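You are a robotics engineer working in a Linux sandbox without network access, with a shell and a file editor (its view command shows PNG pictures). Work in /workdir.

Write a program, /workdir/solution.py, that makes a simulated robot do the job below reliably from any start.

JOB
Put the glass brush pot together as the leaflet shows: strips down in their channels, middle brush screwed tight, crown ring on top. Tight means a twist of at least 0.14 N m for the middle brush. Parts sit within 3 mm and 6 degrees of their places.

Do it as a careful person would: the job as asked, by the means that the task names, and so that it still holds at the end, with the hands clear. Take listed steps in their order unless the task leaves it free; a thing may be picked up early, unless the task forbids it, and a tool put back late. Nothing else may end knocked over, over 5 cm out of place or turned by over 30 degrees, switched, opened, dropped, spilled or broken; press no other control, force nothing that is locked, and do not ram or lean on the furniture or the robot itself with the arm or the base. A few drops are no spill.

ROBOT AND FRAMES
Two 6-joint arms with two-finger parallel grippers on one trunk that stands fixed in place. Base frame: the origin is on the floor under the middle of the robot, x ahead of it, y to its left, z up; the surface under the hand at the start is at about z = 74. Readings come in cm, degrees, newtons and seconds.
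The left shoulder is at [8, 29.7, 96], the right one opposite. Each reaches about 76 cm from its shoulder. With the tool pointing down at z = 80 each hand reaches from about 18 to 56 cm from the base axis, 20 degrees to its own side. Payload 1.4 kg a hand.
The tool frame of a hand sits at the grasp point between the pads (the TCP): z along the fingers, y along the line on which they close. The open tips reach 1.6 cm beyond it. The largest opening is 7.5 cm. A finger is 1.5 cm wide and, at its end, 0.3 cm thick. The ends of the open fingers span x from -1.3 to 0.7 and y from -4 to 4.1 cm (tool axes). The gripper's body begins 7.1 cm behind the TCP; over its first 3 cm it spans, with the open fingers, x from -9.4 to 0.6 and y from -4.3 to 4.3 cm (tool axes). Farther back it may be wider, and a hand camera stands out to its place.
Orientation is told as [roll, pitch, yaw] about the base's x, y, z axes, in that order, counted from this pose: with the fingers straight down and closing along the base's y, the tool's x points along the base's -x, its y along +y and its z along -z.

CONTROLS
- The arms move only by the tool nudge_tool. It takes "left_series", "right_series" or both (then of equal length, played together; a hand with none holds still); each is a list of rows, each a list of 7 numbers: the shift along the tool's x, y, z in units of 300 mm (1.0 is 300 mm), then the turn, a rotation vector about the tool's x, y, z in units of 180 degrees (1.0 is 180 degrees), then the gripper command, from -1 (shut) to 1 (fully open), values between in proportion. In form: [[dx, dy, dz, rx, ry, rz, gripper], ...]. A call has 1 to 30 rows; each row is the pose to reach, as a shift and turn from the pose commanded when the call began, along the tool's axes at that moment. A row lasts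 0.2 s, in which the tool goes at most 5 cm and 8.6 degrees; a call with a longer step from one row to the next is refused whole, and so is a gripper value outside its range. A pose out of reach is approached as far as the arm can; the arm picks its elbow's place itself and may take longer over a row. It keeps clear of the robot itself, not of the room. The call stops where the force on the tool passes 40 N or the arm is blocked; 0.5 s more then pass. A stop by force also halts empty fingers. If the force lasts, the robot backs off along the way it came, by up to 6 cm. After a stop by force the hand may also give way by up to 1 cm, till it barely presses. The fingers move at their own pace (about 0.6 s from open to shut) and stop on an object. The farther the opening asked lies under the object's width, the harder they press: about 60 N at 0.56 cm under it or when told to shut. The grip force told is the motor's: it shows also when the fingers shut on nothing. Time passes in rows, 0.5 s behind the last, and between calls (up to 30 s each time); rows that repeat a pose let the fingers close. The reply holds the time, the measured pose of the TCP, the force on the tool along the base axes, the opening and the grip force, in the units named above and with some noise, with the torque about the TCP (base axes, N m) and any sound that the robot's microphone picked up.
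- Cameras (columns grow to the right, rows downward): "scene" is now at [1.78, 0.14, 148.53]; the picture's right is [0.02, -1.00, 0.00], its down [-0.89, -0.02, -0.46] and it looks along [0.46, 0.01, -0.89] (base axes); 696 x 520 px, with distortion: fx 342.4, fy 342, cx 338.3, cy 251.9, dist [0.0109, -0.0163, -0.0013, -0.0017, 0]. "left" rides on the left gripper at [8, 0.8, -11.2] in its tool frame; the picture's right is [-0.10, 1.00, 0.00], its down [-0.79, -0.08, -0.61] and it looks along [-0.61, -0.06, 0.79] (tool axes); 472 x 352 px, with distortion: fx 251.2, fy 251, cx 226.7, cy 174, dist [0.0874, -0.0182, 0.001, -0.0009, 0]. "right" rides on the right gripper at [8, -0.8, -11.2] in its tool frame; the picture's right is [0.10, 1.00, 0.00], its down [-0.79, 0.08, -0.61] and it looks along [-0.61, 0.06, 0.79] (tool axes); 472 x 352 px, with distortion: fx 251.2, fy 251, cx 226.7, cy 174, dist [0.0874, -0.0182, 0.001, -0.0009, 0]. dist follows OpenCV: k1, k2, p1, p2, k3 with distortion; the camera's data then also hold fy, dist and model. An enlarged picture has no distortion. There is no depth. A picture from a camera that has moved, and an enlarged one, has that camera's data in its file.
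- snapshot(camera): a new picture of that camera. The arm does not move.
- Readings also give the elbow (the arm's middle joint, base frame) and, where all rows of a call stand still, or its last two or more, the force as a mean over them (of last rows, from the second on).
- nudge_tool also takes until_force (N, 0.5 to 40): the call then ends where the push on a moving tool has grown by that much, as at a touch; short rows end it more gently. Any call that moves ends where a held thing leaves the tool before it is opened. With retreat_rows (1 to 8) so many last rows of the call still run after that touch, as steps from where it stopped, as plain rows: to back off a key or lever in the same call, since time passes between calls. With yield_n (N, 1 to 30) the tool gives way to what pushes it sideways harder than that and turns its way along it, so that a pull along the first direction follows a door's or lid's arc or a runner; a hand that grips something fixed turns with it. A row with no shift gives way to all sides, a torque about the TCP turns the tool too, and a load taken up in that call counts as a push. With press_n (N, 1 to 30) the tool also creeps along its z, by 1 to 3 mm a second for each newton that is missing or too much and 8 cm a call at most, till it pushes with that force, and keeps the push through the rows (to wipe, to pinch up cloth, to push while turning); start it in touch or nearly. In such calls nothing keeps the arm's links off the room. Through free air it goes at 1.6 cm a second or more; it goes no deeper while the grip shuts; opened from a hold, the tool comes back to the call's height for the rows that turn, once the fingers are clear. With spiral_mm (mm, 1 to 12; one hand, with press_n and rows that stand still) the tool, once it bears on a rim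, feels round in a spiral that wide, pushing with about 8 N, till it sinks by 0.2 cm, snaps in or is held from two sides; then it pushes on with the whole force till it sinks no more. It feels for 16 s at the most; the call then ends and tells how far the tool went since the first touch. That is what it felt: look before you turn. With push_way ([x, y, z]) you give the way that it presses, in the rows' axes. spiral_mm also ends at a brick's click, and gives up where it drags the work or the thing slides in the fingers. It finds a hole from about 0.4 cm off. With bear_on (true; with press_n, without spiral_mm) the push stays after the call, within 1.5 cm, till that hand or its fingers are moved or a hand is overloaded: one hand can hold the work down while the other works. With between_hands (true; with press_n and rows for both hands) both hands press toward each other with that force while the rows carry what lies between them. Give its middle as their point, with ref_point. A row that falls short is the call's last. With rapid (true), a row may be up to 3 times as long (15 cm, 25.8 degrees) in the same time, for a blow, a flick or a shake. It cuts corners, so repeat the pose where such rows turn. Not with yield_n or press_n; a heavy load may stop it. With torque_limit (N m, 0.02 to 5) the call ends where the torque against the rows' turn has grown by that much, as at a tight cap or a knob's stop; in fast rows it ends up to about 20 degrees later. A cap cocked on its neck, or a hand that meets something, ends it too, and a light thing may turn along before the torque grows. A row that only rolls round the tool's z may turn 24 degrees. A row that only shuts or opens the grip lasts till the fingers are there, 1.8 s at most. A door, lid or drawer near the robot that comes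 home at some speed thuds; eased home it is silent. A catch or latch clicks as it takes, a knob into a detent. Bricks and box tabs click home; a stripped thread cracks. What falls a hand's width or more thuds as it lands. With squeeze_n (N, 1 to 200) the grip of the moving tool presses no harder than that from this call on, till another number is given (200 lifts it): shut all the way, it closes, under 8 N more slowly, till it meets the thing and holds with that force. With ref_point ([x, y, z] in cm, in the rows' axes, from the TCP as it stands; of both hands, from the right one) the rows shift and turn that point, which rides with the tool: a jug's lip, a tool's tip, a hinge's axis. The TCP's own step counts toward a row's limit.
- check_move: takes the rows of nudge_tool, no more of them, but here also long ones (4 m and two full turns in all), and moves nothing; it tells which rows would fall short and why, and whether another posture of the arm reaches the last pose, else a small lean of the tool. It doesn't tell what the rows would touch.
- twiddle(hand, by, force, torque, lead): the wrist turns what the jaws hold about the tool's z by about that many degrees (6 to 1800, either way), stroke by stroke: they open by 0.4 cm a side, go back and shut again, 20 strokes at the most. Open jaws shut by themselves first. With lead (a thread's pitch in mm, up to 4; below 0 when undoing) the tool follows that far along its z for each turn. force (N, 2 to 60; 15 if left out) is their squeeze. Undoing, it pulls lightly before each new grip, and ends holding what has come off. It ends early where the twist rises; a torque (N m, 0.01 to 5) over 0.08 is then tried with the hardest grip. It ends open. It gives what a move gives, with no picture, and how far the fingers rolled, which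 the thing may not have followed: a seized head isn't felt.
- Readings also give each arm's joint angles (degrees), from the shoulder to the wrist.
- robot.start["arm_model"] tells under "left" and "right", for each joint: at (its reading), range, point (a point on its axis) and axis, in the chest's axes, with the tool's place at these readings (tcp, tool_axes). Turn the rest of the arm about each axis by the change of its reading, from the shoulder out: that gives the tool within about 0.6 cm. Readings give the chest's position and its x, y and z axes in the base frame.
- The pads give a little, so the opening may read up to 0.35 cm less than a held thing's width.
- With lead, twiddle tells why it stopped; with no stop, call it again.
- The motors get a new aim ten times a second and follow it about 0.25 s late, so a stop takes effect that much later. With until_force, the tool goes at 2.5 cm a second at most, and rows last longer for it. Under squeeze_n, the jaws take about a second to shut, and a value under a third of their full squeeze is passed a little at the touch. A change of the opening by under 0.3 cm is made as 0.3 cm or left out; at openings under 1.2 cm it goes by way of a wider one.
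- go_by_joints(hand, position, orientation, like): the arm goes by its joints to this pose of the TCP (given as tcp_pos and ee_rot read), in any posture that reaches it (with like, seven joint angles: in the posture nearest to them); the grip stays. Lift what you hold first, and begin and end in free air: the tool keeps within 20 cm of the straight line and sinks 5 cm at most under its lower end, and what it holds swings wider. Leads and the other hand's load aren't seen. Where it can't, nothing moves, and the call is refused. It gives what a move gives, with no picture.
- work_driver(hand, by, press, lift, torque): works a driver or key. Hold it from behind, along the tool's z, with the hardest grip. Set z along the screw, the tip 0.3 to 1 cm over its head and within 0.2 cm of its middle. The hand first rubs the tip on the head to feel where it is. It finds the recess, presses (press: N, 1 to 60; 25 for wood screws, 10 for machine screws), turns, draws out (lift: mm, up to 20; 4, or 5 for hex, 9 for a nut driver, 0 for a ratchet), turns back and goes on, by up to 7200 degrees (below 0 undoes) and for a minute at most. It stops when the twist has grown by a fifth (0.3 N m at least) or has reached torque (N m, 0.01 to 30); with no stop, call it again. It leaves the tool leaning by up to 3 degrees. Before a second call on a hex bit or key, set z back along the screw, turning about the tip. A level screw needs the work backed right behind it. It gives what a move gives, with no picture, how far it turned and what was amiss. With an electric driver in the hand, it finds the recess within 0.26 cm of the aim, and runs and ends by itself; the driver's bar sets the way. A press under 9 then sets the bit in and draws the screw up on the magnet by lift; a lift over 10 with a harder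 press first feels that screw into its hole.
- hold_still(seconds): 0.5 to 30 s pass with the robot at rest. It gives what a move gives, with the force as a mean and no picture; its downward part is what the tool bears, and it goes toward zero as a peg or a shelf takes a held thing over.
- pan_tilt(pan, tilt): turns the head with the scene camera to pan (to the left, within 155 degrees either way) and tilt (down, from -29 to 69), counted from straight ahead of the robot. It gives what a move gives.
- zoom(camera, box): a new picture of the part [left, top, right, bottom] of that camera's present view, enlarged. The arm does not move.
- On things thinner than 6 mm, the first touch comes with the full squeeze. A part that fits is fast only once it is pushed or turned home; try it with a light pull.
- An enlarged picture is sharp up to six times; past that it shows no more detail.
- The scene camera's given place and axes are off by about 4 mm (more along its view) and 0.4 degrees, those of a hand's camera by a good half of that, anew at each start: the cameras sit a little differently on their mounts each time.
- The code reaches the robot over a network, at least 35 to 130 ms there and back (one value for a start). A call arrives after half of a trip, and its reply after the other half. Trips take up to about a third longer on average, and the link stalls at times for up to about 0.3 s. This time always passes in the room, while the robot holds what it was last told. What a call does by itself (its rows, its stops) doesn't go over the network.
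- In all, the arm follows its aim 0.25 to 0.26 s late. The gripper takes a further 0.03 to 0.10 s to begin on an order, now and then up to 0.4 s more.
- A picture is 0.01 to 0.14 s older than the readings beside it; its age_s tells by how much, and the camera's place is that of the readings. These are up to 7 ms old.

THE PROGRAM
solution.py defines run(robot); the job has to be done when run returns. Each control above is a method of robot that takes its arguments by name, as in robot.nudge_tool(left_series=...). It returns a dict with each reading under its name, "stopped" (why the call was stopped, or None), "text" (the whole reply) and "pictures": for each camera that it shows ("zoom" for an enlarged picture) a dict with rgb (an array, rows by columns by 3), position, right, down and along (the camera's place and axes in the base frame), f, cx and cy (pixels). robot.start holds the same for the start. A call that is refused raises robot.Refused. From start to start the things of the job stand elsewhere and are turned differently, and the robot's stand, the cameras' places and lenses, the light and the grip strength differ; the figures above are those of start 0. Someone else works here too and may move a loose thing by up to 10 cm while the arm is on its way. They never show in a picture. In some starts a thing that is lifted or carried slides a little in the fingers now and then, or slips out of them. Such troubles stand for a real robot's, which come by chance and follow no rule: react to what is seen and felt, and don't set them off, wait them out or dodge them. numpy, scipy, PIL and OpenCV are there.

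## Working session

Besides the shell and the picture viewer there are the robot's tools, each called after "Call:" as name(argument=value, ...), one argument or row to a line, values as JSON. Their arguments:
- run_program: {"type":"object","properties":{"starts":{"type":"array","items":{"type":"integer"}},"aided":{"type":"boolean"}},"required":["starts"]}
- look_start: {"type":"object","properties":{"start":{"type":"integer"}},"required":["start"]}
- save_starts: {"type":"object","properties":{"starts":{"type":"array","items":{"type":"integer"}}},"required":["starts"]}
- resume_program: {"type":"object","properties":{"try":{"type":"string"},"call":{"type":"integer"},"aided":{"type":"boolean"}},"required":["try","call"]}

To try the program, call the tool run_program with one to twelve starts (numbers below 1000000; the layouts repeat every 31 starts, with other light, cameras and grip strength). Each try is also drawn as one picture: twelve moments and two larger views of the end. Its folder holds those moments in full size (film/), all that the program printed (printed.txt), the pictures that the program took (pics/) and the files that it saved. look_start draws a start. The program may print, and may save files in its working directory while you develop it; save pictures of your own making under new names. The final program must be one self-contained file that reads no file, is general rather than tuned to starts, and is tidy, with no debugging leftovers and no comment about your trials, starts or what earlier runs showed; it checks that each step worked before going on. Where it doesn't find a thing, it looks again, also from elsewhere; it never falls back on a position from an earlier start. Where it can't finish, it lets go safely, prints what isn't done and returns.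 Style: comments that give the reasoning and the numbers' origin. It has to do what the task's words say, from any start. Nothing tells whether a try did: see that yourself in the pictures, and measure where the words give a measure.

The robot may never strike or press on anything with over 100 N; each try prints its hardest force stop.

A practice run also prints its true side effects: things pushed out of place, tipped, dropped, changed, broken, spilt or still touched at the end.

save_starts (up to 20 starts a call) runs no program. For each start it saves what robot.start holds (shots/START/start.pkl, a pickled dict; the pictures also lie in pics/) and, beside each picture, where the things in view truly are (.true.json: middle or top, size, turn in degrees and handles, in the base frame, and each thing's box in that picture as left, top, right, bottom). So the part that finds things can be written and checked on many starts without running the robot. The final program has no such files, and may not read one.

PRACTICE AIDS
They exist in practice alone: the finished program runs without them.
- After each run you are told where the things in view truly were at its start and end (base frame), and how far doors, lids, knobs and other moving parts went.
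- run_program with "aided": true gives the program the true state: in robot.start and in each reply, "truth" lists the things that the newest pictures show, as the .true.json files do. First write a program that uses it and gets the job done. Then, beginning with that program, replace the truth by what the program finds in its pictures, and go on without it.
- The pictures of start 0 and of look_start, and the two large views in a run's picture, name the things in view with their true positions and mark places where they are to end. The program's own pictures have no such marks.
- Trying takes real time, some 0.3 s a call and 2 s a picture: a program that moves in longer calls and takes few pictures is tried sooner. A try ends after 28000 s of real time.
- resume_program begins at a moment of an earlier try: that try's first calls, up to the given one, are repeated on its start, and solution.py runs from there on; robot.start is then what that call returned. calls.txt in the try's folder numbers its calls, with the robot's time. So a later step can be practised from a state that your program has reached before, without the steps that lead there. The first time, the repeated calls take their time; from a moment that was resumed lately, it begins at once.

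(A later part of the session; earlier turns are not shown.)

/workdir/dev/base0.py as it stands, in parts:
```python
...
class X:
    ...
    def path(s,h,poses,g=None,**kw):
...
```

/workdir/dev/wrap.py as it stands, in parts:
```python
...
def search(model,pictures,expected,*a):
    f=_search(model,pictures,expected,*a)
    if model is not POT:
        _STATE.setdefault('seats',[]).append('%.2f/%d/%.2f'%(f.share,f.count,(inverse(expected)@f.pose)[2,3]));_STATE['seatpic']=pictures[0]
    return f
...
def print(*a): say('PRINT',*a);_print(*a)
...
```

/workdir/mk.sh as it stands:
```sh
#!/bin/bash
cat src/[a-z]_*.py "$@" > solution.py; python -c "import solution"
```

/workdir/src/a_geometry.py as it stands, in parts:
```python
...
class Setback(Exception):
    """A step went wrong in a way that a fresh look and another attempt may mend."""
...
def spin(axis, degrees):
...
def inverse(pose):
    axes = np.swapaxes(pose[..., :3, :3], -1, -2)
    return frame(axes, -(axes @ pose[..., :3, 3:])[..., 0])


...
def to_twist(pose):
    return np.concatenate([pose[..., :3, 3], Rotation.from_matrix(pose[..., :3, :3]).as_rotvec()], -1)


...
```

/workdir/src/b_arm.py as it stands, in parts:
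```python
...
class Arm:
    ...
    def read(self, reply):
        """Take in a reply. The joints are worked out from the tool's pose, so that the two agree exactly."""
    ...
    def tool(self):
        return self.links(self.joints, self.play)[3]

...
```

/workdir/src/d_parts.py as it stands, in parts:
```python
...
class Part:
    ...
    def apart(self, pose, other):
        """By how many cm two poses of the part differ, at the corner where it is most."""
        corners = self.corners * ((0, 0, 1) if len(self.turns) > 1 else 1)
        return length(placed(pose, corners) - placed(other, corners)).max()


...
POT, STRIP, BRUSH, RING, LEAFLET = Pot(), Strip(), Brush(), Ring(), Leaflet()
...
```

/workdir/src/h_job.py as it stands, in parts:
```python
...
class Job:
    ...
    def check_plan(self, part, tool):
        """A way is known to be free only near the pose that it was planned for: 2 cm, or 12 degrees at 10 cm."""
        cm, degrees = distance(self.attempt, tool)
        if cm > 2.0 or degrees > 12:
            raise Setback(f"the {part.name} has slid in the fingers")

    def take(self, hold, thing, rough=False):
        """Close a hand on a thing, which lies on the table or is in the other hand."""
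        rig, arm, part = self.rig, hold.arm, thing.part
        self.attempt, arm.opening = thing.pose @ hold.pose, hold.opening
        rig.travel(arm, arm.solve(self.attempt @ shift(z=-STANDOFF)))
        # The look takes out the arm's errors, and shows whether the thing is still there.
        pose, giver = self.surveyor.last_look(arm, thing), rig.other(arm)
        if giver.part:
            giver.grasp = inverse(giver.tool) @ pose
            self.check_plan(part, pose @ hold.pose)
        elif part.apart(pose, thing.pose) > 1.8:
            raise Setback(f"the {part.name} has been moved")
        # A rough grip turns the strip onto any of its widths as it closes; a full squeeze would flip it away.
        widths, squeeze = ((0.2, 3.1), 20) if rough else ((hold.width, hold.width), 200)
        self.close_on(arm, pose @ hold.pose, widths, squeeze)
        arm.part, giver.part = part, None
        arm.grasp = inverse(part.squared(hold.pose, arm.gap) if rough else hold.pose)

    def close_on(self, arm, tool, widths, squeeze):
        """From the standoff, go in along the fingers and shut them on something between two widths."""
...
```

```bash
cd /workdir && cat src/f_survey.py
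```

```text
# ---------------------------------------------------------------- calibrating and finding things

def area(near, far, right, left, top=TABLE + 4):
    return Block((near, right, TABLE), (far, left, top))


# All that the arms can reach of the table, and its two halves, which overlap by a strip's length.
TABLE_AREA, LEFT_AREA, RIGHT_AREA = area(15, 100, -68, 64), area(15, 80, -14, 64), area(15, 76, -68, 2)
# Until all things are known, the arms stay above the tallest of them, the brush on its peg.
UNEXPLORED = area(15, 100, -75, 70, top=TABLE + 14)
# Spreads of a grasp in the tool's axes: as it comes out of a pick (a part pivots most easily about
# the line on which the fingers close), once it has been measured, and after it has slid.
GRIPPED, MEASURED, SLID = spread(0.4, (2.5, 6, 2.5)), spread(0.08, 0.6), spread((1.0, 0.4, 1.0), (4, 20, 4))


def largest_patch(mask):
    """The pixels (column, row) of a mask's largest piece."""
    solid = cv2.morphologyEx(np.uint8(mask), cv2.MORPH_OPEN, np.ones((3, 3)))
    count, labels, stats, _ = cv2.connectedComponentsWithStats(solid)
    if count < 2:
        return np.zeros((0, 2))
    return np.argwhere(labels == 1 + stats[1:, cv2.CC_STAT_AREA].argmax())[:, ::-1]


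class Surveyor:
    """Fills the bench with what the cameras find."""

    def __init__(self, rig):
        self.rig, self.bench = rig, rig.bench
        self.overviews = {}          # the head's last picture of each half of the table
        self.correction = np.eye(4)  # takes the watching camera from its reckoned pose to its true one

    def settle_in(self):
        """Find the pot and the furniture, and calibrate the head's camera and both arms on the pot."""
        rig = self.rig
        rig.park(blocks=[PLATE, MAST, UNEXPLORED])
        for pan, tilt in ((0, 58), (15, 50), (-15, 64)):
            rig.robot.pan_tilt(pan=pan, tilt=tilt)
            rig.head = camera_pose(rig.robot.snapshot(camera="scene")["pictures"]["scene"])
            found = self.find_pot(spread((1, 1, 0.5), (0.6, 0.6, 8)))
            if found:
                break
        else:
            raise Setback("the pot isn't to be seen")
        # The pot stands level at a known height, and that corrects the camera's given pose.
        correction = turn_onto(found.pose[:3, 2], UP, rig.head[:3, 3])
        correction[Z, 3] += Pot.RIM - (correction @ found.pose)[Z, 3]
        rig.head = correction @ rig.head
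        self.bench.pot, self.bench.furniture = Thing(POT, correction @ found.pose), []
        wide = rig.picture(None, TABLE_AREA.corners(), 0)
        self.find_table(wide)
        self.find_furniture(wide)
        for arm in rig.arms:
            self.calibrate(arm)

    def find_pot(self, covariance, least=0.75):
        """Fit the rim where the largest teal patch is; None unless this share of it is borne out."""
        wide = self.rig.picture(None, TABLE_AREA.corners(), 0)
        patch = largest_patch(wide.map(tealness) > 0.5)
        if len(patch) < 500:
            return None
        x, y, _ = wide.at_height(patch.mean(0), Pot.RIM + Pot.FLOOR / 2)
        rough = shift(x, y, Pot.RIM)
        close = self.rig.picture(None, placed(rough, POT.rim), 2.0)
        found = max((fit(POT, [close], rough @ spin(Z, turn), covariance, 1.0) for turn in range(0, 60, 12)),
                    key=lambda found: found.share)
        return found if found.share > least else None

    def rim_picture(self, camera, margin):
        """A picture of the pot's rim, in which the parts count as hiding it too."""
        picture = self.rig.picture(camera, placed(self.bench.pot.pose, POT.rim), margin)
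        picture.blockers = np.vstack([self.rig.bodies(self.rig.arms)] + [
            placed_balls(thing.pose, thing.part.balls) for thing in self.bench.seated + self.bench.loose])
        return picture

    def pot_now(self, share):
        """Where the head sees the pot; None unless this share of its rim is near its known pose."""
        pot = self.bench.pot.pose
        found = fit(POT, [self.rim_picture(None, 2.0)], pot, spread((0.3, 0.3, 0.01), (0.02, 0.02, 3)), 0.5)
        # With most of its 372 edge points hidden, the rim tells of no change.
        if found.tried < 150:
            return pot
        return found.pose if found.share > share else None

    def check_pot(self):
        """Make sure that nobody has moved the pot."""
        # Hands and parts hide more of the rim than their models say; a pot that is elsewhere matches next to nowhere.
        pot = self.pot_now(0.2)
        if pot is None or distance(pot, self.bench.pot.pose)[0] > 0.3:
            raise Setback("the pot has been moved")

    def follow_pot(self):
        """The pot is loose too: note where it stands now, with all that it holds."""
        bench, pose = self.bench, self.pot_now(0.55)
        if pose is None:
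            found = self.find_pot(spread((1, 1, 0.01), (0.02, 0.02, 8)), 0.45)
            if not found:
                return
            pose = min(found.pose @ spin(Z, np.arange(0, 360, 60)), key=lambda pose: distance(pose, bench.pot.pose)[1])
        # Less than this is the scatter of the fit.
        if np.any(np.array(distance(pose, bench.pot.pose)) > (0.08, 0.7)):
            change = pose @ inverse(bench.pot.pose)
            for thing in [bench.pot] + bench.seated:
                thing.pose = change @ thing.pose

    def find_table(self, wide):
        """The table stands square to the robot. From the pot outward, an edge is the first line that runs all along."""
        def edge(axis, steps, span, share):
            points = np.full((len(steps), 100, 3), TABLE)
            points[..., axis], points[..., 1 - axis] = steps[:, None], np.linspace(*span, 100)
            before, after = (sample(wide.rgb, wide.project(points + side * np.eye(3)[axis])) for side in (-0.5, 0.5))
            # Across the bare top the contrast stays under 0.02.
            lines = (abs(after - before).max(-1) / (after + before + 20).mean(-1) > 0.04).mean(1) > share
            # If no edge shows, the table counts as ending where the search begins.
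            return steps[lines.argmax()]

        x, y, _ = self.bench.pot.pose[:3, 3]
        # Trays and pot in a row make up 75 % of a line from side to side, and a tray half of one from front to back.
        near = edge(X, x - np.arange(9, 40, 0.25), (y - 45, y + 45), 0.9)
        right = edge(Y, y - np.arange(40, 75, 0.25), (near + 3, near + 58), 0.75)
        # The left edge hardly shows against the grey wall, but the table's width is known.
        self.bench.edges = near, right, right + 109

    def find_furniture(self, wide):
        """What the arms must keep clear of: the leaflet behind the pot, a tray on either side of it, and a cloth."""
        bench, (near, right, left) = self.bench, self.bench.edges
        x, y, _ = bench.pot.pose[:3, 3]
        behind = shadow(wide, [area(x + 10, x + 45, y - 30, y + 30, TABLE + 20).corners()])
        poses = Evidence(LEAFLET, [wide], [bench.covered(wide)]).hunt(behind, TABLE, 1000, 12)
        bench.furniture += [Thing(LEAFLET, pose) for pose in poses[:1]]
        for tray, *between in ((STRIP_TRAY, y + 8, left), (RING_TRAY, right, y - 8)):
            side = area(near, near + 50, *between)
            picture = self.rig.picture(None, side.corners(), 3)
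            unknown = bench.covered(picture) | (picture.map(redness) > 0.5)
            poses = Evidence(tray, [picture], [unknown]).hunt(shadow(picture, [side.corners()]), TABLE, 1500, 20)
            level = spread((1, 1, 0.02), (0.05, 0.05, 3))
            bench.furniture += [Thing(tray, fit(tray, [picture], pose, level, 0.8).pose) for pose in poses[:1]]
        cloth = largest_patch((wide.map(blueness) > 0.5) & shadow(wide, [TABLE_AREA.corners()]))
        if len(cloth) > 500:
            # A heap: low at its hem, and about 9 cm high from 5 cm farther in.
            low, high = np.percentile(wide.at_height(cloth, TABLE + 1.5)[:, :2], (1.5, 98.5), axis=0)
            bench.cloth = [area(low[X] + inset, high[X] - inset, low[Y] + inset, high[Y] - inset, TABLE + height)
                           for inset, height in ((1, 2), (3, 5), (6, 9))]

    def calibrate(self, arm):
        """Look at the pot from five postures, each unlike the earlier ones."""
        rig, pot = self.rig, self.bench.pot
        blocks = self.bench.blocks() + [UNEXPLORED]
        visited, arm.sightings, arm.errors = [], [], 0 * arm.errors
        while len(arm.sightings) < 5:
            if len(visited) == 10:
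                raise Setback(f"the {arm.name} camera doesn't make out the pot")
            postures, _, shares = rig.viewpoints(arm, placed(pot.pose, POT.rim), (24, 40), (38, 80))
            # The first looks are the most uncertain: they keep farther off and take in more.
            early = len(arm.sightings) < 2
            scores = 100 * shares - length(postures - arm.joints) / 3
            if visited:
                scores += length((postures[:, None] - np.array(visited)) * (1, 1, 1, 1, 1, 0.6)).min(1)
            rig.go_to_best(arm, postures, scores, 5.0 if early else 3.5, blocks)
            visited.append(arm.joints)
            picture = rig.picture(arm, pot.corners, 5.0) if early else self.rim_picture(arm, 2.5)
            # A pot that is shifted now would pass for an error of the arm.
            self.check_pot()
            self.sight_pot(arm, picture)
        rig.travel(arm, arm.parked, blocks=blocks)
        self.check_pot()

    def sight_pot(self, arm, picture):
        """Fit the pot in a hand camera's picture. That calibrates the arm, and tells the camera's true pose."""
        pot, known = self.bench.pot.pose, len(arm.sightings)
        expected = pot
        # An arm that isn't calibrated yet is some degrees off, so the pot's colour has to point the way.
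        if known < 2:
            patch = largest_patch(picture.map(tealness) > 0.5)
            outline = np.argwhere(shadow(picture, [self.bench.pot.corners]))[:, ::-1]
            if len(patch) < 500 or len(outline) < 500:
                return None
            expected = turn_onto(*unit(picture.rays([outline.mean(0), patch.mean(0)])), picture.eye) @ pot
        cm, degrees = (1.0, 3.0) if known < 3 else (0.5, 1.5) if known < 5 else (0.25, 0.7)
        found = search(POT, [picture], expected, spread(cm, degrees), 1.2 * cm, 25, 0.8)
        if found.share < 0.65 or found.count < 100:
            return None
        arm.calibrate(picture, pot, found.pose, found.covariance)
        return pot @ inverse(found.pose) @ picture.pose

    def update(self, part, count):
        """See to it that the bench knows where this many loose parts of the kind lie, or as many as are seen."""
        for side in (LEFT_AREA, RIGHT_AREA)[::1 if part is STRIP else -1]:
            for _ in range(2):
                self.rig.park()
                wide = self.rig.picture(None, side.corners(), 0)
                # Other parts that have gone from their places are found again too: they are obstacles.
                for other in self.forget(wide, side) - {part}:
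                    self.gather(other, other.count, None, wide, side)
                anything = self.gather(part, count, None, wide, side)
                if len(self.bench.known(part)) >= count:
                    return
                if not anything:
                    break
        if not self.bench.known(part):
            self.scout(part)

    def forget(self, wide, side):
        """Drop the things at which the picture has changed by more than a square cm, and tell their kinds."""
        before, self.overviews[side] = self.overviews.get(side, wide), wide
        plain, kinds = ~(wide.hidden() | before.hidden()), set()
        for thing in list(self.bench.loose):
            skin = thing.part.skins[0]
            changed = (abs(wide.map(skin.colour) - before.map(skin.colour)) > 0.6) & plain
            inside = shadow(wide, [block.corners() for block in thing.blocks])
            if (changed & inside).sum() > max(1, 0.02 * skin.area) * wide.scale(thing.pose[:3, 3]) ** 2:
                self.bench.loose.remove(thing)
                kinds.add(thing.part)
        return kinds

    def scout(self, part):
        """The plate, the pot and the cloth hide some of the table from the head: go over it with the hands' cameras."""
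        rig, (near, right, left) = self.rig, self.bench.edges
        x, y, _ = self.bench.pot.pose[:3, 3]
        # Patches that together cover the table along the plate, behind the pot, and toward its far corners.
        spots = [(near + 8, left - 18), (x + 12, y + 8), (near + 8, y), (near + 38, left - 16), (x + 10, y - 16),
                 (near + 8, y - 28), (near + 24, right + 16)]
        for x, y in sorted(spots, key=lambda spot: (spot[1] < -5) == (part is STRIP)):
            arm, patch = rig.left if y > -5 else rig.right, area(x - 14, x + 14, y - 16, y + 16)
            rig.travel(rig.other(arm), rig.other(arm).parked)
            postures, eyes, shares = rig.viewpoints(arm, patch.corners(), (32, 48), (40, 90))
            scores = 40 * shares - length(eyes[:, :2] - (x, y))
            try:
                rig.go_to_best(arm, postures, scores, 2.0, self.bench.blocks() + [UNEXPLORED])
            except Setback as why:
                print(f"A patch of the table is left out: {why}.")
                continue
            self.gather(part, 1, arm, rig.picture(arm, patch.corners(), 6), TABLE_AREA)
            if self.bench.known(part):
                return

    def gather(self, part, count, camera, wide, side):
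        """Examine all that looks like the part in a wide picture; tell whether there was anything."""
        where, covered = shadow(wide, [side.corners()]), self.bench.covered(wide)
        suspects = []
        while len(self.bench.known(part)) + len(suspects) < count:
            evidence = Evidence(part, [wide], [covered])
            poses = evidence.hunt(where, part.floor)
            if not poses or evidence.likeness(poses[0][None])[0] < part.faint:
                break
            rough = Thing(part, poses[0])
            covered = covered | shadow(wide, [block.corners() for block in rough.blocks], 1)
            # What would lie beyond the table's edges is some other thing of that colour.
            if self.bench.inside(placed(rough.pose, [part.middle])[0]) > -3:
                suspects.append((rough, self.rig.picture(camera, rough.corners, 3.0)))
        for rough, first in suspects:
            self.examine(rough, first)
        return bool(suspects)

    def examine(self, rough, first):
        """One picture leaves depth and slant open, and a strip's ends look alike: look from other sides too."""
        rig, bench, part = self.rig, self.bench, rough.part
        middle = placed(rough.pose, [part.middle])[0]
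        arm = rig.left if middle[Y] > -3 else rig.right
        points = placed(rough.pose, np.vstack([part.balls[::3, :3], part.corners[::4]]))
        pictures, best = [first], None
        for _ in range(2):
            postures, eyes, shares = rig.viewpoints(arm, points, (28, 42), (35, 85))
            earlier = unit(np.array([picture.eye for picture in pictures]) - middle)
            apart = np.degrees(np.arccos(np.minimum(unit(eyes - middle) @ earlier.T, 1))).min(1)
            sights = np.linspace(middle, eyes, 12, axis=1)[:, 1:]
            open_view = room(bench.blocks(), np.concatenate([sights, np.zeros_like(sights[..., :1])], -1))
            # All of it in view, 45 degrees off the earlier sights, past the other things, close by, and soon reached.
            scores = (60 * shares - abs(apart - 45) / 2 + 6 * np.minimum(open_view, 1.5) - length(eyes - middle) / 2
                      - abs(postures - arm.joints) @ REACH_PER_DEGREE / 15)
            rig.go_to_best(arm, postures, scores, 2.0, bench.blocks() + [UNEXPLORED])
            pictures.append(rig.picture(arm, rough.corners, 4.0))
            found = self.locate(rough, pictures)
            if found and (best is None or found.share > best.share):
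                best = found
            if best and best.share > 0.8 * part.clear:
                break
        if best:
            # The hand's camera knows best where things lie for that hand; nothing lies below the table.
            pose = best.seen[1]
            pose = shift(z=max(TABLE - placed(pose, part.corners)[:, Z].min(), 0)) @ pose
            bench.loose.append(Thing(part, pose, doubt=ramp(best.share / part.clear, 0.8, 0.3)))

    def locate(self, rough, pictures):
        """The fit that all the pictures bear out best, near the rough pose; None if it is no such part."""
        part = rough.part
        evidence = Evidence(part, pictures, [self.bench.covered(picture) for picture in pictures])
        poses = evidence.hunt(shadow(pictures[0], [rough.corners]), part.floor)
        found = evidence.judge(poses, spread(0.5, (5, 5, 15)), 0.3) if poses else None
        return found if found and found.likeness > part.faint and found.share > 0.3 * part.clear else None

    def recognise(self, part, pictures, expected, covariance, without=None, slack=0.01):
        """Find a part again near where it is expected."""
        others = [block.corners() for thing in self.bench.loose + self.bench.seated
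                  if thing.part is part and thing is not without for block in thing.blocks]
        evidence = Evidence(part, pictures, [picture.hidden() | shadow(picture, others) for picture in pictures])
        poses = [expected] + evidence.around(expected, covariance)[:3]
        return evidence.judge(poses, covariance, slack, expected)

    def last_look(self, arm, thing):
        """The pose of a thing that a hand is about to take, as that hand's camera sees it from close by."""
        rig, part, giver = self.rig, thing.part, self.rig.other(arm)
        pictures, doubts = [rig.picture(arm, thing.corners, 2.0)], [carried(spread(0.35, 3), shift(*part.middle))]
        if giver.part:
            pictures.append(rig.picture(None, thing.corners, 4.0))
            doubts = [carried(doubt, inverse(giver.grasp)) for doubt in (spread(0.5, (3, 8, 3)), SLID)]
        for doubt in doubts:
            found = self.recognise(part, pictures, thing.pose, doubt, thing, slack=0.3)
            # Seen from the bristles' side, a strip may show no outline at all; its colours then have to vouch for it.
            if found.share > 0.45 * part.clear or (found.tried < 15 and found.likeness > 0):
                return found.pose
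        raise Setback(f"the {part.name} isn't where it was")

    def watch(self, arm, seat, unlike=None):
        """Take the other hand's camera to where it sees, from the side, how the arm's part meets the pot."""
        rig, part, watcher = self.rig, arm.part, self.rig.other(arm)
        entry = seat[:3, 3] + part.entry * UP
        body = part.balls[np.linspace(0, len(part.balls) - 1, 8).astype(int), :3]
        marks = np.vstack([placed(arm.tool @ arm.grasp, body), placed(self.bench.pot.pose, POT.rim[::2]), [entry] * 3])
        postures, eyes, shares = rig.viewpoints(watcher, marks, (22, 38), part.watched_from)
        holder, sights = arm.balls(arm.joints), unit(eyes - entry)
        scores = np.array([-40 * blocked(eye, marks, holder).mean() for eye in eyes]) + 60 * shares
        scores -= length(eyes - entry) / 3
        if unlike is not None:
            scores += 40 * np.minimum(length(np.cross(sights, unit(unlike - entry))), 0.85)
        elif part is STRIP:
            # Across the head's line of sight, and above all along the blade, where the slot is narrow.
            # Rather from the bristles' side: at a grazing angle the blade's back shines and loses its colour.
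            inward = sights @ seat[:3, X]
            scores += 10 * length(np.cross(sights, unit(rig.head[:3, 3] - entry))) - 25 * (inward - 0.15) ** 2
            scores -= 6 * (abs(inward + 0.17) < 0.2)
        for thing in self.bench.seated:
            scores -= 4 * np.maximum(2.5 - length(np.cross(placed(thing.pose, [(0, 0, 12.2)]) - entry, sights)), 0)
        # The holder's arm needs room on its way down too.
        lowered = arm.balls(arm.solve(shift(z=-part.entry / 2) @ arm.tool @ shift(z=-STANDOFF / 2)))
        scores -= 20 * np.maximum(5 - ball_gap(watcher.balls(postures), lowered), 0)
        # Where the pot isn't made out, the calibrated arm still tells the camera's pose to about 0.2 cm.
        # That is enough for all but the strips.
        self.correction = np.eye(4)
        for _ in range(2 if part is STRIP else 1):
            rig.go_to_best(watcher, postures, scores, 2.5, self.bench.blocks())
            picture = self.rim_picture(watcher, 1.5)
            true = self.sight_pot(watcher, picture)
            if true is not None:
                self.correction = true @ inverse(watcher.camera(watcher.joints, watcher.play))
                return
            scores -= 30 * (length(eyes - picture.eye) < 10)

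    def at_pot(self, camera, points):
        """A picture of what stands over the pot, by the watching hand or (camera is None) by the head."""
        picture = self.rig.picture(camera, points[points[:, Z] > Pot.RIM - 6], 2.0)
        picture.lowest = Pot.RIM
        if camera:
            picture.pose = self.correction @ picture.pose
        return picture

    def see_held(self, arm, doubts, earlier=()):
        """Find the arm's part over the pot; what that differs from the readings is put down to the grasp.

        The doubts are the spreads of the grasp to try in turn. Earlier pictures count too if the arm hasn't moved.
        """
        part, expected = arm.part, arm.tool @ arm.grasp
        pictures = [self.at_pot(camera, placed(expected, part.balls[:, :3])) for camera in (self.rig.other(arm), None)]
        for doubt in doubts:
            found = self.recognise(part, pictures + list(earlier), expected, carried(doubt, inverse(arm.grasp)))
            if found.share > 0.55 * part.clear:
                arm.grasp = inverse(arm.tool) @ found.pose
                return found, pictures[0]
        raise Setback(f"the {part.name} isn't where the hand should hold it")

    def measure_grasp(self, arm, seat):
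        """Look from two sides at the part that hovers over a seat: with the head or, where the hand hides it, twice."""
        self.watch(arm, seat)
        grasp = arm.grasp
        found, first = self.see_held(arm, (GRIPPED, SLID))
        # The brush's frayed outline tells too little from above, however much of it is seen.
        if found.counts[1] < 25 or arm.part is BRUSH:
            self.watch(arm, seat, unlike=first.eye)
            arm.grasp = between(grasp, arm.grasp, 0.5)
            self.see_held(arm, (GRIPPED, SLID), [first])

    def find_seated(self, part):
        """Ask the head which seats hold a part; one that sticks out or lies askew counts as loose."""
        rig, bench = self.rig, self.bench
        rig.park()
        self.follow_pot()
        picture = self.at_pot(None, placed(bench.pot.pose, tube(0, 7, 0, 4).corners()))
        bench.seated = [thing for thing in bench.seated if thing.part is not part]
        bench.loose = [thing for thing in bench.loose if not bench.in_pot(thing)]
        free = []
        for index, seat in enumerate(bench.pot.pose @ part.seats[:part.count]):
            found = search(part, [picture], seat, part.leeway, 0.5, 15, 0.85 * part.clear)
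            miss = inverse(seat) @ found.pose
            if found.share < 0.6 * part.clear or found.count < 15:
                free.append(index)
            elif length(miss[:2, 3]) < 0.3 and abs(miss[Z, 3]) < part.proud and miss[Z, Z] > np.cos(np.radians(4)):
                bench.seated.append(Thing(part, found.pose))
            else:
                free.append(index)
                bench.loose.append(Thing(part, found.pose))
        return free
```

```bash
cd /workdir && cat > /tmp/t3.py <<'EOF'
import re,glob,numpy as np
rows=[]
for f in sorted(glob.glob('/workdir/runs/02[2-5]_*/trace.txt')):
    L=open(f).read().split('\n')
    for i,l in enumerate(L):
        m=re.search(r'TAKE.*STRIP \[\s*(\S+)\s+(\S+)\s+(\S+?)\s*\]',l)
        if m and float(m[3])<80:
            for l2 in L[i+1:i+3]:
                m2=re.search(r'recog STRIP \[(.*?)\] \[(.*?)\]',l2)
                if m2:
                    rows.append(np.r_[np.array(m2[1].split(),float),np.array(m2[2].split(),float)]);break
R=np.abs(np.array(rows));print(len(R));
for p in (50,75,90,97,100): print(p,np.percentile(R,p,axis=0).round(2))
EOF
python /tmp/t3.py; grep -h "PRINT Setback" runs/02[2-5]_*/trace.txt | sed 's/.*PRINT //; s/[0-9.]\+ cm/N cm/g; s/(.*//' | sort | uniq -c | sort -rn
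```

```text
271
50 [0.12 0.12 0.11 0.3  0.3  0.6 ]
75 [0.23 0.21 0.22 0.65 0.5  1.3 ]
90 [0.37 0.31 0.32 1.2  1.   2.1 ]
97 [0.44 0.43 0.44 1.8  1.4  4.18]
100 [0.69 0.59 0.56 3.4  2.2  6.4 ]
     10 Setback: the strip has slid in the fingers.
     10 Setback: the fingers closed to N cm on something N cm wide.
      4 Setback: the strip slipped out of the left hand.
      4 Setback: the strip isn't where it was.
      4 Setback: the crown ring isn't where it was.
      4 Setback: no free way for the right arm.
      3 Setback: the way is out of reach.
      3 Setback: the right camera finds no place to look from.
      3 Setback: the crown ring slipped out of the right hand.
      2 Setback: the middle brush isn't where it was.
      2 Setback: the left arm is held back.
      1 Setback: the pot has been moved.
      1 Setback: the middle brush missed its place.
      1 Setback: the middle brush met something on its way in.
      1 Setback: the left arm was stopped on its way 
      1 Setback: the crown ring isn't where the hand should hold it.
      1 Setback: no free way for the left arm.
```

```bash
cd /workdir && cat > /tmp/e2.py <<'EOF'
import sys; sys.path.insert(0,'/workdir')
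from dev.ed import *
sub('h','''        if giver.part:
            giver.grasp = inverse(giver.tool) @ pose
            self.check_plan(part, pose @ hold.pose)
        elif part.apart(pose, thing.pose) > 1.8:
            raise Setback(f"the {part.name} has been moved")
''','''        tool = pose @ hold.pose
        if giver.part:
            giver.grasp = inverse(giver.tool) @ pose
            self.check_plan(part, tool)
        elif part.apart(pose, thing.pose) > 1.8:
            raise Setback(f"the {part.name} has been moved")
        elif part is STRIP:
            # The fingers square a strip about its length by themselves, so the hand keeps the roll it has room for.
            roll = np.degrees(to_twist(inverse(thing.pose) @ pose)[3 + Z])
            tool[:3, :3] = (pose @ spin(Z, -roll) @ hold.pose)[:3, :3]
''')
sub('h','''        self.close_on(arm, pose @ hold.pose, widths, squeeze)''','''        self.close_on(arm, tool, widths, squeeze)''')
EOF
./py /tmp/e2.py && awk 'length>120' src/*.py; grep -n "def apart" -A10 src/*.py; grep -n "def to_twist" -A8 src/a_geometry.py; grep -n "turns" src/d_parts.py; cat dev/fake.py | head -60
```

```text
src/d_parts.py:119:    def apart(self, pose, other):
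src/d_parts.py-120-        """By how many cm two poses of the part differ, at the corner where it is most."""
src/d_parts.py-121-        corners = self.corners * ((0, 0, 1) if len(self.turns) > 1 else 1)
src/d_parts.py-122-        return length(placed(pose, corners) - placed(other, corners)).max()
src/d_parts.py-123-
src/d_parts.py-124-
src/d_parts.py-125-class Strip(Part):
src/d_parts.py-126-    """Origin at the blade's tip, z toward the head, x along the bristles."""
src/d_parts.py-127-    name, count = "strip", 6
src/d_parts.py-128-    BLADE = Block((-0.2, -1.2, 0), (0.2, 1.2, 11.4))
src/d_parts.py-129-    HEAD = Block((-0.52, -1.17, 11.38), (0.74, 1.17, 13.0))
77:def to_twist(pose):
78-    return np.concatenate([pose[..., :3, 3], Rotation.from_matrix(pose[..., :3, :3]).as_rotvec()], -1)
79-
80-
81-def between(a, b, shares):
82-    """Poses on the straight way from a to b."""
83-    return a @ from_twist(np.multiply.outer(shares, to_twist(inverse(a) @ b)))
84-
85-
112:    turns = np.eye(4)[None]  # turns about its z that make no difference
121:        corners = self.corners * ((0, 0, 1) if len(self.turns) > 1 else 1)
181:    name, turns = "middle brush", ALL_ROUND
209:    name, turns = "crown ring", ALL_ROUND
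"""Offline stand-in: ideal kinematics, vision stubbed. usage: fake.py run..."""
import os,sys,glob,pickle
os.makedirs('/tmp/fake',exist_ok=True)
for f in sorted(glob.glob('/workdir/src/[a-z]_*.py'))+['/workdir/dev/wrap.py']: exec(compile(open(f).read(),f,'exec'))
os.chdir('/tmp/fake')
_print=__import__('builtins').print
def say(*a): 
    if VERBOSE or str(a[0]).startswith(('SETB','Trace','RES','PRINT','LAY')): _print(f'[{_STATE["calls"]} t{_STATE["t"]:.0f} c{_time.process_time()-_C0:.0f}]',*a)
def keep(*a,**k): pass
VERBOSE='-v' in sys.argv
class Fake:
    class Refused(Exception): pass
    def __init__(s):
        s.start=pickle.load(open('/workdir/shots/0/start.pkl','rb'));s.t=0;s.width={'left':0,'right':0}
        s.pose={n:frame(Rotation.from_euler('xyz',s.start[n+'_ee_rot'],degrees=True).as_matrix(),s.start[n+'_tcp_pos'])@TOOL_DOWN for n in('left','right')};s.gap={'left':7.5,'right':7.5}
    def reply(s):
        r=dict(t=s.t,stopped=None,text='',pictures={})
        for n,p in s.pose.items():
            r.update({n+'_tcp_pos':p[:3,3],n+'_ee_rot':Rotation.from_matrix((p@TOOL_DOWN)[:3,:3]).as_euler('xyz',degrees=True),n+'_contact_force':[0,0,0],n+'_wrist_torque':[0,0,0],n+'_finger_gap':s.gap[n]})
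        return r
    def nudge_tool(s,**k):
        for n in('left','right'):
            rows=k.get(n+'_series')
            if rows:
                rows=np.array(rows);assert len(rows)<=30 and np.isfinite(rows).all()
                P=s.pose[n]@from_twist(np.c_[rows[:,:3]*30,rows[:,3:6]*np.pi]);Q=np.concatenate([s.pose[n][None],P])
                cm,dg=distance(Q[:-1],Q[1:]);m=3 if k.get('rapid') else 1
                assert cm.max()<=5*m and dg.max()<=8.6*m,(cm,dg)
                s.pose[n]=P[-1];s.gap[n]=max(3.75*(rows[-1,6]+1),s.width[n]);s.t+=.2*len(rows)+.6
        r=s.reply()
        if 'torque_limit' in k:
            s.turns=getattr(s,'turns',0)+1
            if s.turns>2:
                for n in('left','right'):
                    if k.get(n+'_series'): s.pose[n]=Q[1]
                r=s.reply();r['stopped']='torque'
        return r
    def hold_still(s,**k): return s.reply()
    def zoom(s,camera,box):
        return dict(text='',pictures={'zoom':dict(rgb=np.zeros((20,20,3),np.uint8),f=100,cx=10,cy=10)})
class _F:
    def __init__(s,p): s.pose=p;s.seen=[p,p];s.share=1;s.likeness=30;s.count=100;s.counts=[50,np.random.randint(60)];s.covariance=np.eye(6)*1e-4;s.merit=40
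Surveyor.recognise=lambda self,part,pictures,expected,*a,**k:_F(expected)
Surveyor.sight_pot=lambda self,arm,picture:picture.pose
Surveyor.update=lambda self,part,count:self.rig.park()
_lay=Job.lay_down
def _lay2(self):
    arm=self.holder;part,g=arm.part,arm.grasp;lg=Job.let_go;got=[]
    def l2(s,a,*k): got.append(a.tool@g);lg(s,a,*k)
    Job.let_go=l2
    try: _lay(self)
    finally: Job.let_go=lg
    t=Thing(part,got[0]);t.pose=shift(z=TABLE-t.corners[:,2].min())@t.pose;self.bench.loose.append(t);say('LAID',placed(t.pose,[part.middle])[0],t.pose[:3,2])
Job.lay_down=_lay2
_sw=Job.sweep
def _sw2(self,thing,arm,start,end):
    _sw(self,thing,arm,start,end);thing.pose=shift(*(end-start)[:3,3]*5/6)@thing.pose;self.bench.loose.append(thing)
Job.sweep=_sw2
Surveyor.settle_in=lambda self:None
Surveyor.pot_now=lambda self,sh:self.bench.pot.pose
```

```bash
cd /workdir && timeout 500 ./py dev/fake.py 024_start96 2>&1 | tail -5; cp -r src src_bak7; ./mk.sh && wc -l solution.py && grep -nE "truth|open\(|pickle|trace|start [0-9]|runs/" solution.py; md5sum solution.py
```

```text
[352 t442 c63] RESULT 024_start96 8
2416 solution.py
89:    cosine = (np.trace(step[..., :3, :3], axis1=-2, axis2=-1) - 1) / 2
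7bb8c571e5c1490a80047b2993eff248  solution.py
```

Call:
run_program(
  starts=[21,22,23,24,25,26,27,28,29,30],
)

```text
start 21: the program ran to its end; ended at 960 s after 610 calls; force stops 0; side effects: none; picture: runs/026_start21/film.png
truly, at the start (base frame, cm): brush pot middle [50.0, -13.0, 82.1], turned 106.0 degrees; brush strip middle [56.2, 32.4, 75.1], turned 86.0 degrees; brush strip middle [50.4, 15.7, 75.5], turned -2.0 degrees; brush strip middle [49.9, 27.0, 75.8], turned 87.0 degrees; brush strip middle [39.9, 21.4, 75.5], turned -171.0 degrees; brush strip middle [40.0, 2.9, 76.2], turned -138.0 degrees; brush strip middle [46.5, 11.5, 76.1], turned -169.0 degrees; crown ring middle [49.2, -45.9, 75.9], turned -85.0 degrees; middle brush middle [35.9, -31.3, 76.5], turned -84.0 degrees; strip tray middle [47.3, 16.4, 76.2], turned -96.0 degrees; ring tray middle [45.1, -44.8, 76.7], turned -85.0 degrees
truly, at the end (base frame, cm): brush pot middle [50.1, -13.0, 82.1], turned 106.0 degrees; brush strip middle [46.1, -9.1, 82.3], turned 46.0 degrees; brush strip middle [54.1, -16.9, 82.3], turned -134.0 degrees; brush strip middle [48.7, -18.5, 82.3], turned 166.0 degrees; brush strip middle [55.5, -11.6, 82.3], turned -74.0 degrees; brush strip middle [44.7, -14.6, 82.3], turned 106.0 degrees; brush strip middle [51.4, -7.6, 82.3], turned -14.0 degrees; crown ring middle [50.1, -13.1, 87.7], turned -118.0 degrees; middle brush middle [50.1, -13.0, 83.5], turned -48.0 degrees; ring tray middle [45.1, -44.8, 76.7], turned -85.0 degrees
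Setback: the strip isn't where it was.
The brush pot is put together.

start 22: the program ran to its end; ended at 855 s after 512 calls; force stops 0; side effects: none; picture: runs/026_start22/film.png
truly, at the start (base frame, cm): brush pot middle [39.0, -12.0, 82.1], turned 7.0 degrees; brush strip middle [55.8, 16.0, 75.9], turned 137.0 degrees; brush strip middle [41.6, 19.5, 75.5], turned 24.0 degrees; brush strip middle [20.0, 5.4, 75.1], turned 158.0 degrees; brush strip middle [30.1, 13.9, 76.1], turned 170.0 degrees; brush strip middle [58.5, 28.6, 75.3], turned 152.0 degrees; brush strip middle [39.3, 37.1, 75.7], turned -122.0 degrees; crown ring middle [43.3, -48.0, 75.9], turned -5.0 degrees; middle brush middle [33.0, -30.5, 76.5], turned -94.0 degrees; strip tray middle [38.5, 19.0, 76.2], turned -90.0 degrees
truly, at the end (base frame, cm): brush pot middle [39.0, -12.0, 82.1], turned 7.0 degrees; brush strip middle [44.1, -14.3, 82.3], turned -113.0 degrees; brush strip middle [34.5, -15.3, 82.3], turned 127.0 degrees; brush strip middle [43.5, -8.7, 82.3], turned -53.0 degrees; brush strip middle [38.3, -6.5, 82.3], turned 7.0 degrees; brush strip middle [39.6, -17.6, 82.3], turned -173.0 degrees; brush strip middle [33.8, -9.8, 82.3], turned 67.0 degrees; crown ring middle [39.0, -12.1, 87.7], turned 100.0 degrees; middle brush middle [39.0, -12.0, 83.5], turned 45.0 degrees; ring tray middle [41.2, -45.4, 76.7], turned -94.0 degrees
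The brush pot is put together.

start 23: the program ran to its end; ended at 815 s after 539 calls; force stops 0; side effects: none; picture: runs/026_start23/film.png
truly, at the start (base frame, cm): brush pot middle [50.8, -15.9, 82.1], turned -152.0 degrees; brush strip middle [30.4, 6.1, 76.1], turned 34.0 degrees; brush strip middle [43.7, 12.6, 75.5], turned 2.0 degrees; brush strip middle [53.8, 18.8, 77.5], turned -88.0 degrees; brush strip middle [37.3, -3.9, 75.1], turned 16.0 degrees; brush strip middle [36.5, 25.2, 76.3], turned -88.0 degrees; brush strip middle [34.0, 18.9, 75.5], turned -170.0 degrees; crown ring middle [51.2, -43.9, 75.9], turned -90.0 degrees; middle brush middle [26.7, -39.2, 76.5], turned 167.0 degrees; strip tray middle [43.0, 15.1, 76.2], turned -94.0 degrees; ring tray middle [47.2, -42.4, 76.7], turned -90.0 degrees
truly, at the end (base frame, cm): brush pot middle [50.8, -15.9, 82.1], turned -152.0 degrees; brush strip middle [45.2, -15.7, 82.3], turned 88.0 degrees; brush strip middle [56.4, -16.0, 82.3], turned -92.0 degrees; brush strip middle [53.7, -11.1, 82.3], turned -32.0 degrees; brush strip middle [53.5, -20.8, 82.3], turned -152.0 degrees; brush strip middle [48.1, -11.0, 82.3], turned 28.0 degrees; brush strip middle [47.9, -20.7, 82.3], turned 148.0 degrees; crown ring middle [50.8, -15.8, 87.7], turned -82.0 degrees; middle brush middle [50.8, -15.9, 83.5], turned 90.0 degrees; ring tray middle [47.2, -42.4, 76.7], turned -90.0 degrees
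The brush pot is put together.

start 24: the program ran to its end; ended at 855 s after 549 calls; force stops 0; side effects: none; picture: runs/026_start24/film.png
truly, at the start (base frame, cm): brush pot middle [43.2, -9.9, 82.1], turned 66.0 degrees; brush strip middle [45.7, 16.0, 75.5], turned 173.0 degrees; brush strip middle [45.9, 35.8, 76.4], turned 7.0 degrees; brush strip middle [50.3, 19.5, 77.3], turned 94.0 degrees; brush strip middle [35.9, 20.8, 75.5], turned 180.0 degrees; brush strip middle [57.6, 16.4, 76.1], turned -170.0 degrees; brush strip middle [31.1, 39.6, 75.1], turned 71.0 degrees; crown ring middle [48.9, -39.5, 75.9], turned -92.0 degrees; middle brush middle [26.7, -31.6, 76.5], turned -169.0 degrees; strip tray middle [45.2, 21.1, 76.2], turned -87.0 degrees; ring tray middle [44.9, -37.9, 76.7], turned -92.0 degrees
truly, at the end (base frame, cm): brush pot middle [43.2, -9.9, 82.1], turned 66.0 degrees; brush strip middle [38.7, -13.2, 82.3], turned 126.0 degrees; brush strip middle [38.1, -7.6, 82.3], turned 66.0 degrees; brush strip middle [43.7, -15.5, 82.3], turned -174.0 degrees; brush strip middle [47.8, -6.7, 82.3], turned -54.0 degrees; brush strip middle [48.4, -12.2, 82.3], turned -114.0 degrees; brush strip middle [42.7, -4.4, 82.3], turned 6.0 degrees; crown ring middle [43.1, -9.9, 87.7], turned -174.0 degrees; middle brush middle [43.2, -9.9, 83.5], turned 119.0 degrees; ring tray middle [44.9, -37.9, 76.7], turned -92.0 degrees
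The brush pot is put together.

start 25: the program ran to its end; ended at 854 s after 545 calls; force stops 0; side effects: none; picture: runs/026_start25/film.png
truly, at the start (base frame, cm): brush pot middle [57.2, -2.0, 82.1], turned 37.0 degrees; brush strip middle [40.0, 15.6, 75.1], turned -94.0 degrees; brush strip middle [43.9, 41.9, 77.3], turned -1.0 degrees; brush strip middle [46.5, 28.9, 79.0], turned 78.0 degrees; brush strip middle [60.0, 20.0, 75.1], turned -91.0 degrees; brush strip middle [58.2, 27.3, 75.5], turned 94.0 degrees; brush strip middle [41.9, 33.6, 75.5], turned -35.0 degrees; crown ring middle [59.0, -32.6, 75.9], turned -93.0 degrees; middle brush middle [36.3, -21.5, 76.5], turned -19.0 degrees; strip tray middle [51.4, 36.3, 76.2], turned -81.0 degrees; ring tray middle [55.0, -30.9, 76.7], turned -93.0 degrees
truly, at the end (base frame, cm): brush pot middle [57.2, -2.0, 82.1], turned 36.0 degrees; brush strip middle [53.9, 2.5, 82.3], turned 36.0 degrees; brush strip middle [59.4, 3.1, 82.3], turned -24.0 degrees; brush strip middle [60.5, -6.5, 82.3], turned -144.0 degrees; brush strip middle [55.0, -7.2, 82.3], turned 156.0 degrees; brush strip middle [62.7, -1.3, 82.3], turned -84.0 degrees; crown ring middle [57.2, -2.0, 87.7], turned 1.0 degrees; middle brush middle [57.2, -2.0, 83.5], turned 110.0 degrees; strip tray middle [51.4, 36.3, 76.2], turned -82.0 degrees
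The brush pot is put together.

start 26: the program ran to its end; ended at 990 s after 593 calls; force stops 0; side effects: none; picture: runs/026_start26/film.png
truly, at the start (base frame, cm): brush pot middle [37.7, -20.4, 82.1], turned -111.0 degrees; brush strip middle [35.7, 5.0, 76.5], turned 36.0 degrees; brush strip middle [32.4, -2.4, 75.1], turned -93.0 degrees; brush strip middle [61.1, 7.8, 75.7], turned -28.0 degrees; brush strip middle [33.9, 19.8, 75.9], turned 37.0 degrees; brush strip middle [44.7, 18.2, 75.5], turned 158.0 degrees; brush strip middle [51.6, 27.9, 75.1], turned 87.0 degrees; crown ring middle [50.6, -54.9, 75.9], turned -99.0 degrees; middle brush middle [51.6, -34.9, 76.5], turned 91.0 degrees; ring tray middle [46.9, -52.8, 76.7], turned -99.0 degrees; strip tray middle [43.5, 14.0, 76.2], turned -90.0 degrees
truly, at the end (base frame, cm): brush pot middle [37.7, -20.4, 82.1], turned -111.0 degrees; brush strip middle [33.3, -24.0, 82.3], turned 129.0 degrees; brush strip middle [42.0, -16.9, 82.3], turned -51.0 degrees; brush strip middle [32.4, -18.5, 82.3], turned 69.0 degrees; brush strip middle [38.6, -26.0, 82.3], turned -171.0 degrees; brush strip middle [42.9, -22.4, 82.3], turned -111.0 degrees; brush strip middle [36.7, -14.9, 82.3], turned 9.0 degrees; crown ring middle [37.6, -20.3, 87.7], turned -124.0 degrees; middle brush middle [37.7, -20.4, 83.5], turned -150.0 degrees; ring tray middle [46.9, -52.8, 76.7], turned -99.0 degrees
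Setback: the fingers closed to 0.0 cm on something 3.1 cm wide.
The brush pot is put together.

start 27: the program ran to its end; ended at 945 s after 575 calls; force stops 0; side effects: none; picture: runs/026_start27/film.png
truly, at the start (base frame, cm): brush pot middle [34.0, -9.9, 82.1], turned 1.0 degrees; brush strip middle [41.8, 10.2, 75.1], turned 70.0 degrees; brush strip middle [47.0, 32.4, 76.4], turned -17.0 degrees; brush strip middle [28.6, 19.0, 76.1], turned 44.0 degrees; brush strip middle [50.2, 14.5, 76.5], turned -78.0 degrees; brush strip middle [34.9, 27.8, 75.5], turned 175.0 degrees; brush strip middle [42.6, 26.0, 75.5], turned -8.0 degrees; crown ring middle [43.3, -39.8, 75.9], turned -93.0 degrees; middle brush middle [45.3, -28.6, 76.9], turned 87.0 degrees; strip tray middle [41.3, 25.4, 76.2], turned -99.0 degrees; ring tray middle [39.4, -38.1, 76.7], turned -93.0 degrees
truly, at the end (base frame, cm): brush pot middle [34.0, -10.0, 82.1], turned 1.0 degrees; brush strip middle [29.3, -12.9, 82.3], turned 121.0 degrees; brush strip middle [34.0, -4.4, 82.3], turned 1.0 degrees; brush strip middle [29.2, -7.2, 82.3], turned 61.0 degrees; brush strip middle [34.2, -15.6, 82.3], turned -179.0 degrees; brush strip middle [38.8, -7.1, 82.3], turned -59.0 degrees; brush strip middle [39.0, -12.7, 82.3], turned -119.0 degrees; crown ring middle [34.0, -10.0, 87.7], turned -20.0 degrees; middle brush middle [34.0, -10.0, 83.5], turned -139.0 degrees; ring tray middle [39.4, -38.8, 76.7], turned -95.0 degrees; strip tray middle [41.3, 25.4, 76.2], turned -99.0 degrees
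The brush pot is put together.

start 28: the program ran to its end; ended at 862 s after 546 calls; force stops 0; side effects: none; picture: runs/026_start28/film.png
truly, at the start (base frame, cm): brush pot middle [40.7, 0.7, 82.1], turned 31.0 degrees; brush strip middle [42.6, 53.7, 75.1], turned 113.0 degrees; brush strip middle [42.3, 15.2, 75.7], turned -57.0 degrees; brush strip middle [43.0, 21.6, 76.9], turned 64.0 degrees; brush strip middle [27.0, 36.1, 75.1], turned 167.0 degrees; brush strip middle [59.0, 36.3, 76.3], turned 68.0 degrees; brush strip middle [58.3, 28.2, 76.1], turned -166.0 degrees; crown ring middle [51.8, -28.2, 75.9], turned 5.0 degrees; middle brush middle [26.0, -23.4, 76.5], turned 165.0 degrees; strip tray middle [43.5, 34.0, 76.2], turned -90.0 degrees; ring tray middle [47.6, -30.7, 76.7], turned -85.0 degrees
truly, at the end (base frame, cm): brush pot middle [40.7, 0.7, 82.1], turned 31.0 degrees; brush strip middle [38.1, -4.3, 82.3], turned 151.0 degrees; brush strip middle [46.3, 0.8, 82.3], turned -89.0 degrees; brush strip middle [35.1, 0.5, 82.3], turned 91.0 degrees; brush strip middle [43.4, 5.6, 82.3], turned -29.0 degrees; brush strip middle [43.7, -4.1, 82.3], turned -149.0 degrees; brush strip middle [37.8, 5.5, 82.3], turned 31.0 degrees; crown ring middle [40.6, 0.7, 87.7], turned 163.0 degrees; middle brush middle [40.7, 0.7, 83.5], turned 104.0 degrees; strip tray middle [43.5, 34.0, 76.2], turned -90.0 degrees; ring tray middle [47.6, -30.7, 76.7], turned -85.0 degrees
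The brush pot is put together.

start 29: the program ran to its end; ended at 975 s after 578 calls; force stops 0; side effects: none; picture: runs/026_start29/film.png
truly, at the start (base frame, cm): brush pot middle [43.4, -2.5, 82.1], turned 7.0 degrees; brush strip middle [26.9, 26.4, 76.3], turned 167.0 degrees; brush strip middle [48.4, 24.9, 76.1], turned 27.0 degrees; brush strip middle [24.7, 29.3, 75.5], turned -26.0 degrees; brush strip middle [61.2, 19.3, 76.0], turned 107.0 degrees; brush strip middle [56.2, 24.1, 75.9], turned -166.0 degrees; brush strip middle [43.6, 48.6, 75.7], turned 154.0 degrees; crown ring middle [33.0, -36.6, 75.9], turned -80.0 degrees; middle brush middle [54.8, -20.8, 76.5], turned 179.0 degrees; strip tray middle [36.2, 25.3, 76.2], turned -75.0 degrees; ring tray middle [38.4, -33.2, 76.7], turned -90.0 degrees
truly, at the end (base frame, cm): brush pot middle [43.4, -2.5, 82.1], turned 7.0 degrees; brush strip middle [38.9, -5.9, 82.3], turned 127.0 degrees; brush strip middle [42.7, 3.0, 82.3], turned 7.0 degrees; brush strip middle [47.9, 0.9, 82.3], turned -53.0 degrees; brush strip middle [48.5, -4.8, 82.3], turned -113.0 degrees; brush strip middle [38.3, -0.4, 82.3], turned 67.0 degrees; brush strip middle [44.1, -8.1, 82.3], turned -173.0 degrees; crown ring middle [43.4, -2.5, 87.7], turned 128.0 degrees; middle brush middle [43.4, -2.5, 83.5], turned 118.0 degrees; ring tray middle [38.4, -33.2, 76.7], turned -90.0 degrees; strip tray middle [36.2, 25.3, 76.2], turned -75.0 degrees
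The brush pot is put together.

start 30: the program ran to its end; ended at 941 s after 551 calls; force stops 0; side effects: none; picture: runs/026_start30/film.png
truly, at the start (base frame, cm): brush pot middle [40.2, -5.7, 82.1], turned 85.0 degrees; brush strip middle [62.3, 21.0, 75.7], turned -14.0 degrees; brush strip middle [47.0, 37.7, 75.6], turned -103.0 degrees; brush strip middle [41.9, 11.2, 75.1], turned -99.0 degrees; brush strip middle [52.4, 20.1, 76.1], turned -116.0 degrees; brush strip middle [35.1, 27.0, 75.9], turned -59.0 degrees; brush strip middle [26.9, 15.2, 75.1], turned 5.0 degrees; crown ring middle [39.8, -44.8, 75.9], turned 88.0 degrees; middle brush middle [42.5, -22.8, 76.5], turned -92.0 degrees; strip tray middle [45.7, 24.7, 76.2], turned -101.0 degrees
truly, at the end (base frame, cm): brush pot middle [40.2, -5.7, 82.1], turned 85.0 degrees; brush strip middle [37.8, -0.6, 82.3], turned 25.0 degrees; brush strip middle [43.3, -1.0, 82.3], turned -35.0 degrees; brush strip middle [42.6, -10.7, 82.3], turned -155.0 degrees; brush strip middle [34.6, -5.3, 82.3], turned 85.0 degrees; brush strip middle [36.9, -10.2, 82.3], turned 145.0 degrees; brush strip middle [45.8, -6.2, 82.3], turned -95.0 degrees; crown ring middle [40.2, -5.6, 87.7], turned -110.0 degrees; middle brush middle [40.2, -5.7, 83.5], turned 76.0 degrees; ring tray middle [43.5, -43.1, 76.7], turned -95.0 degrees
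Setback: the strip has slid in the fingers.
The brush pot is put together.
```

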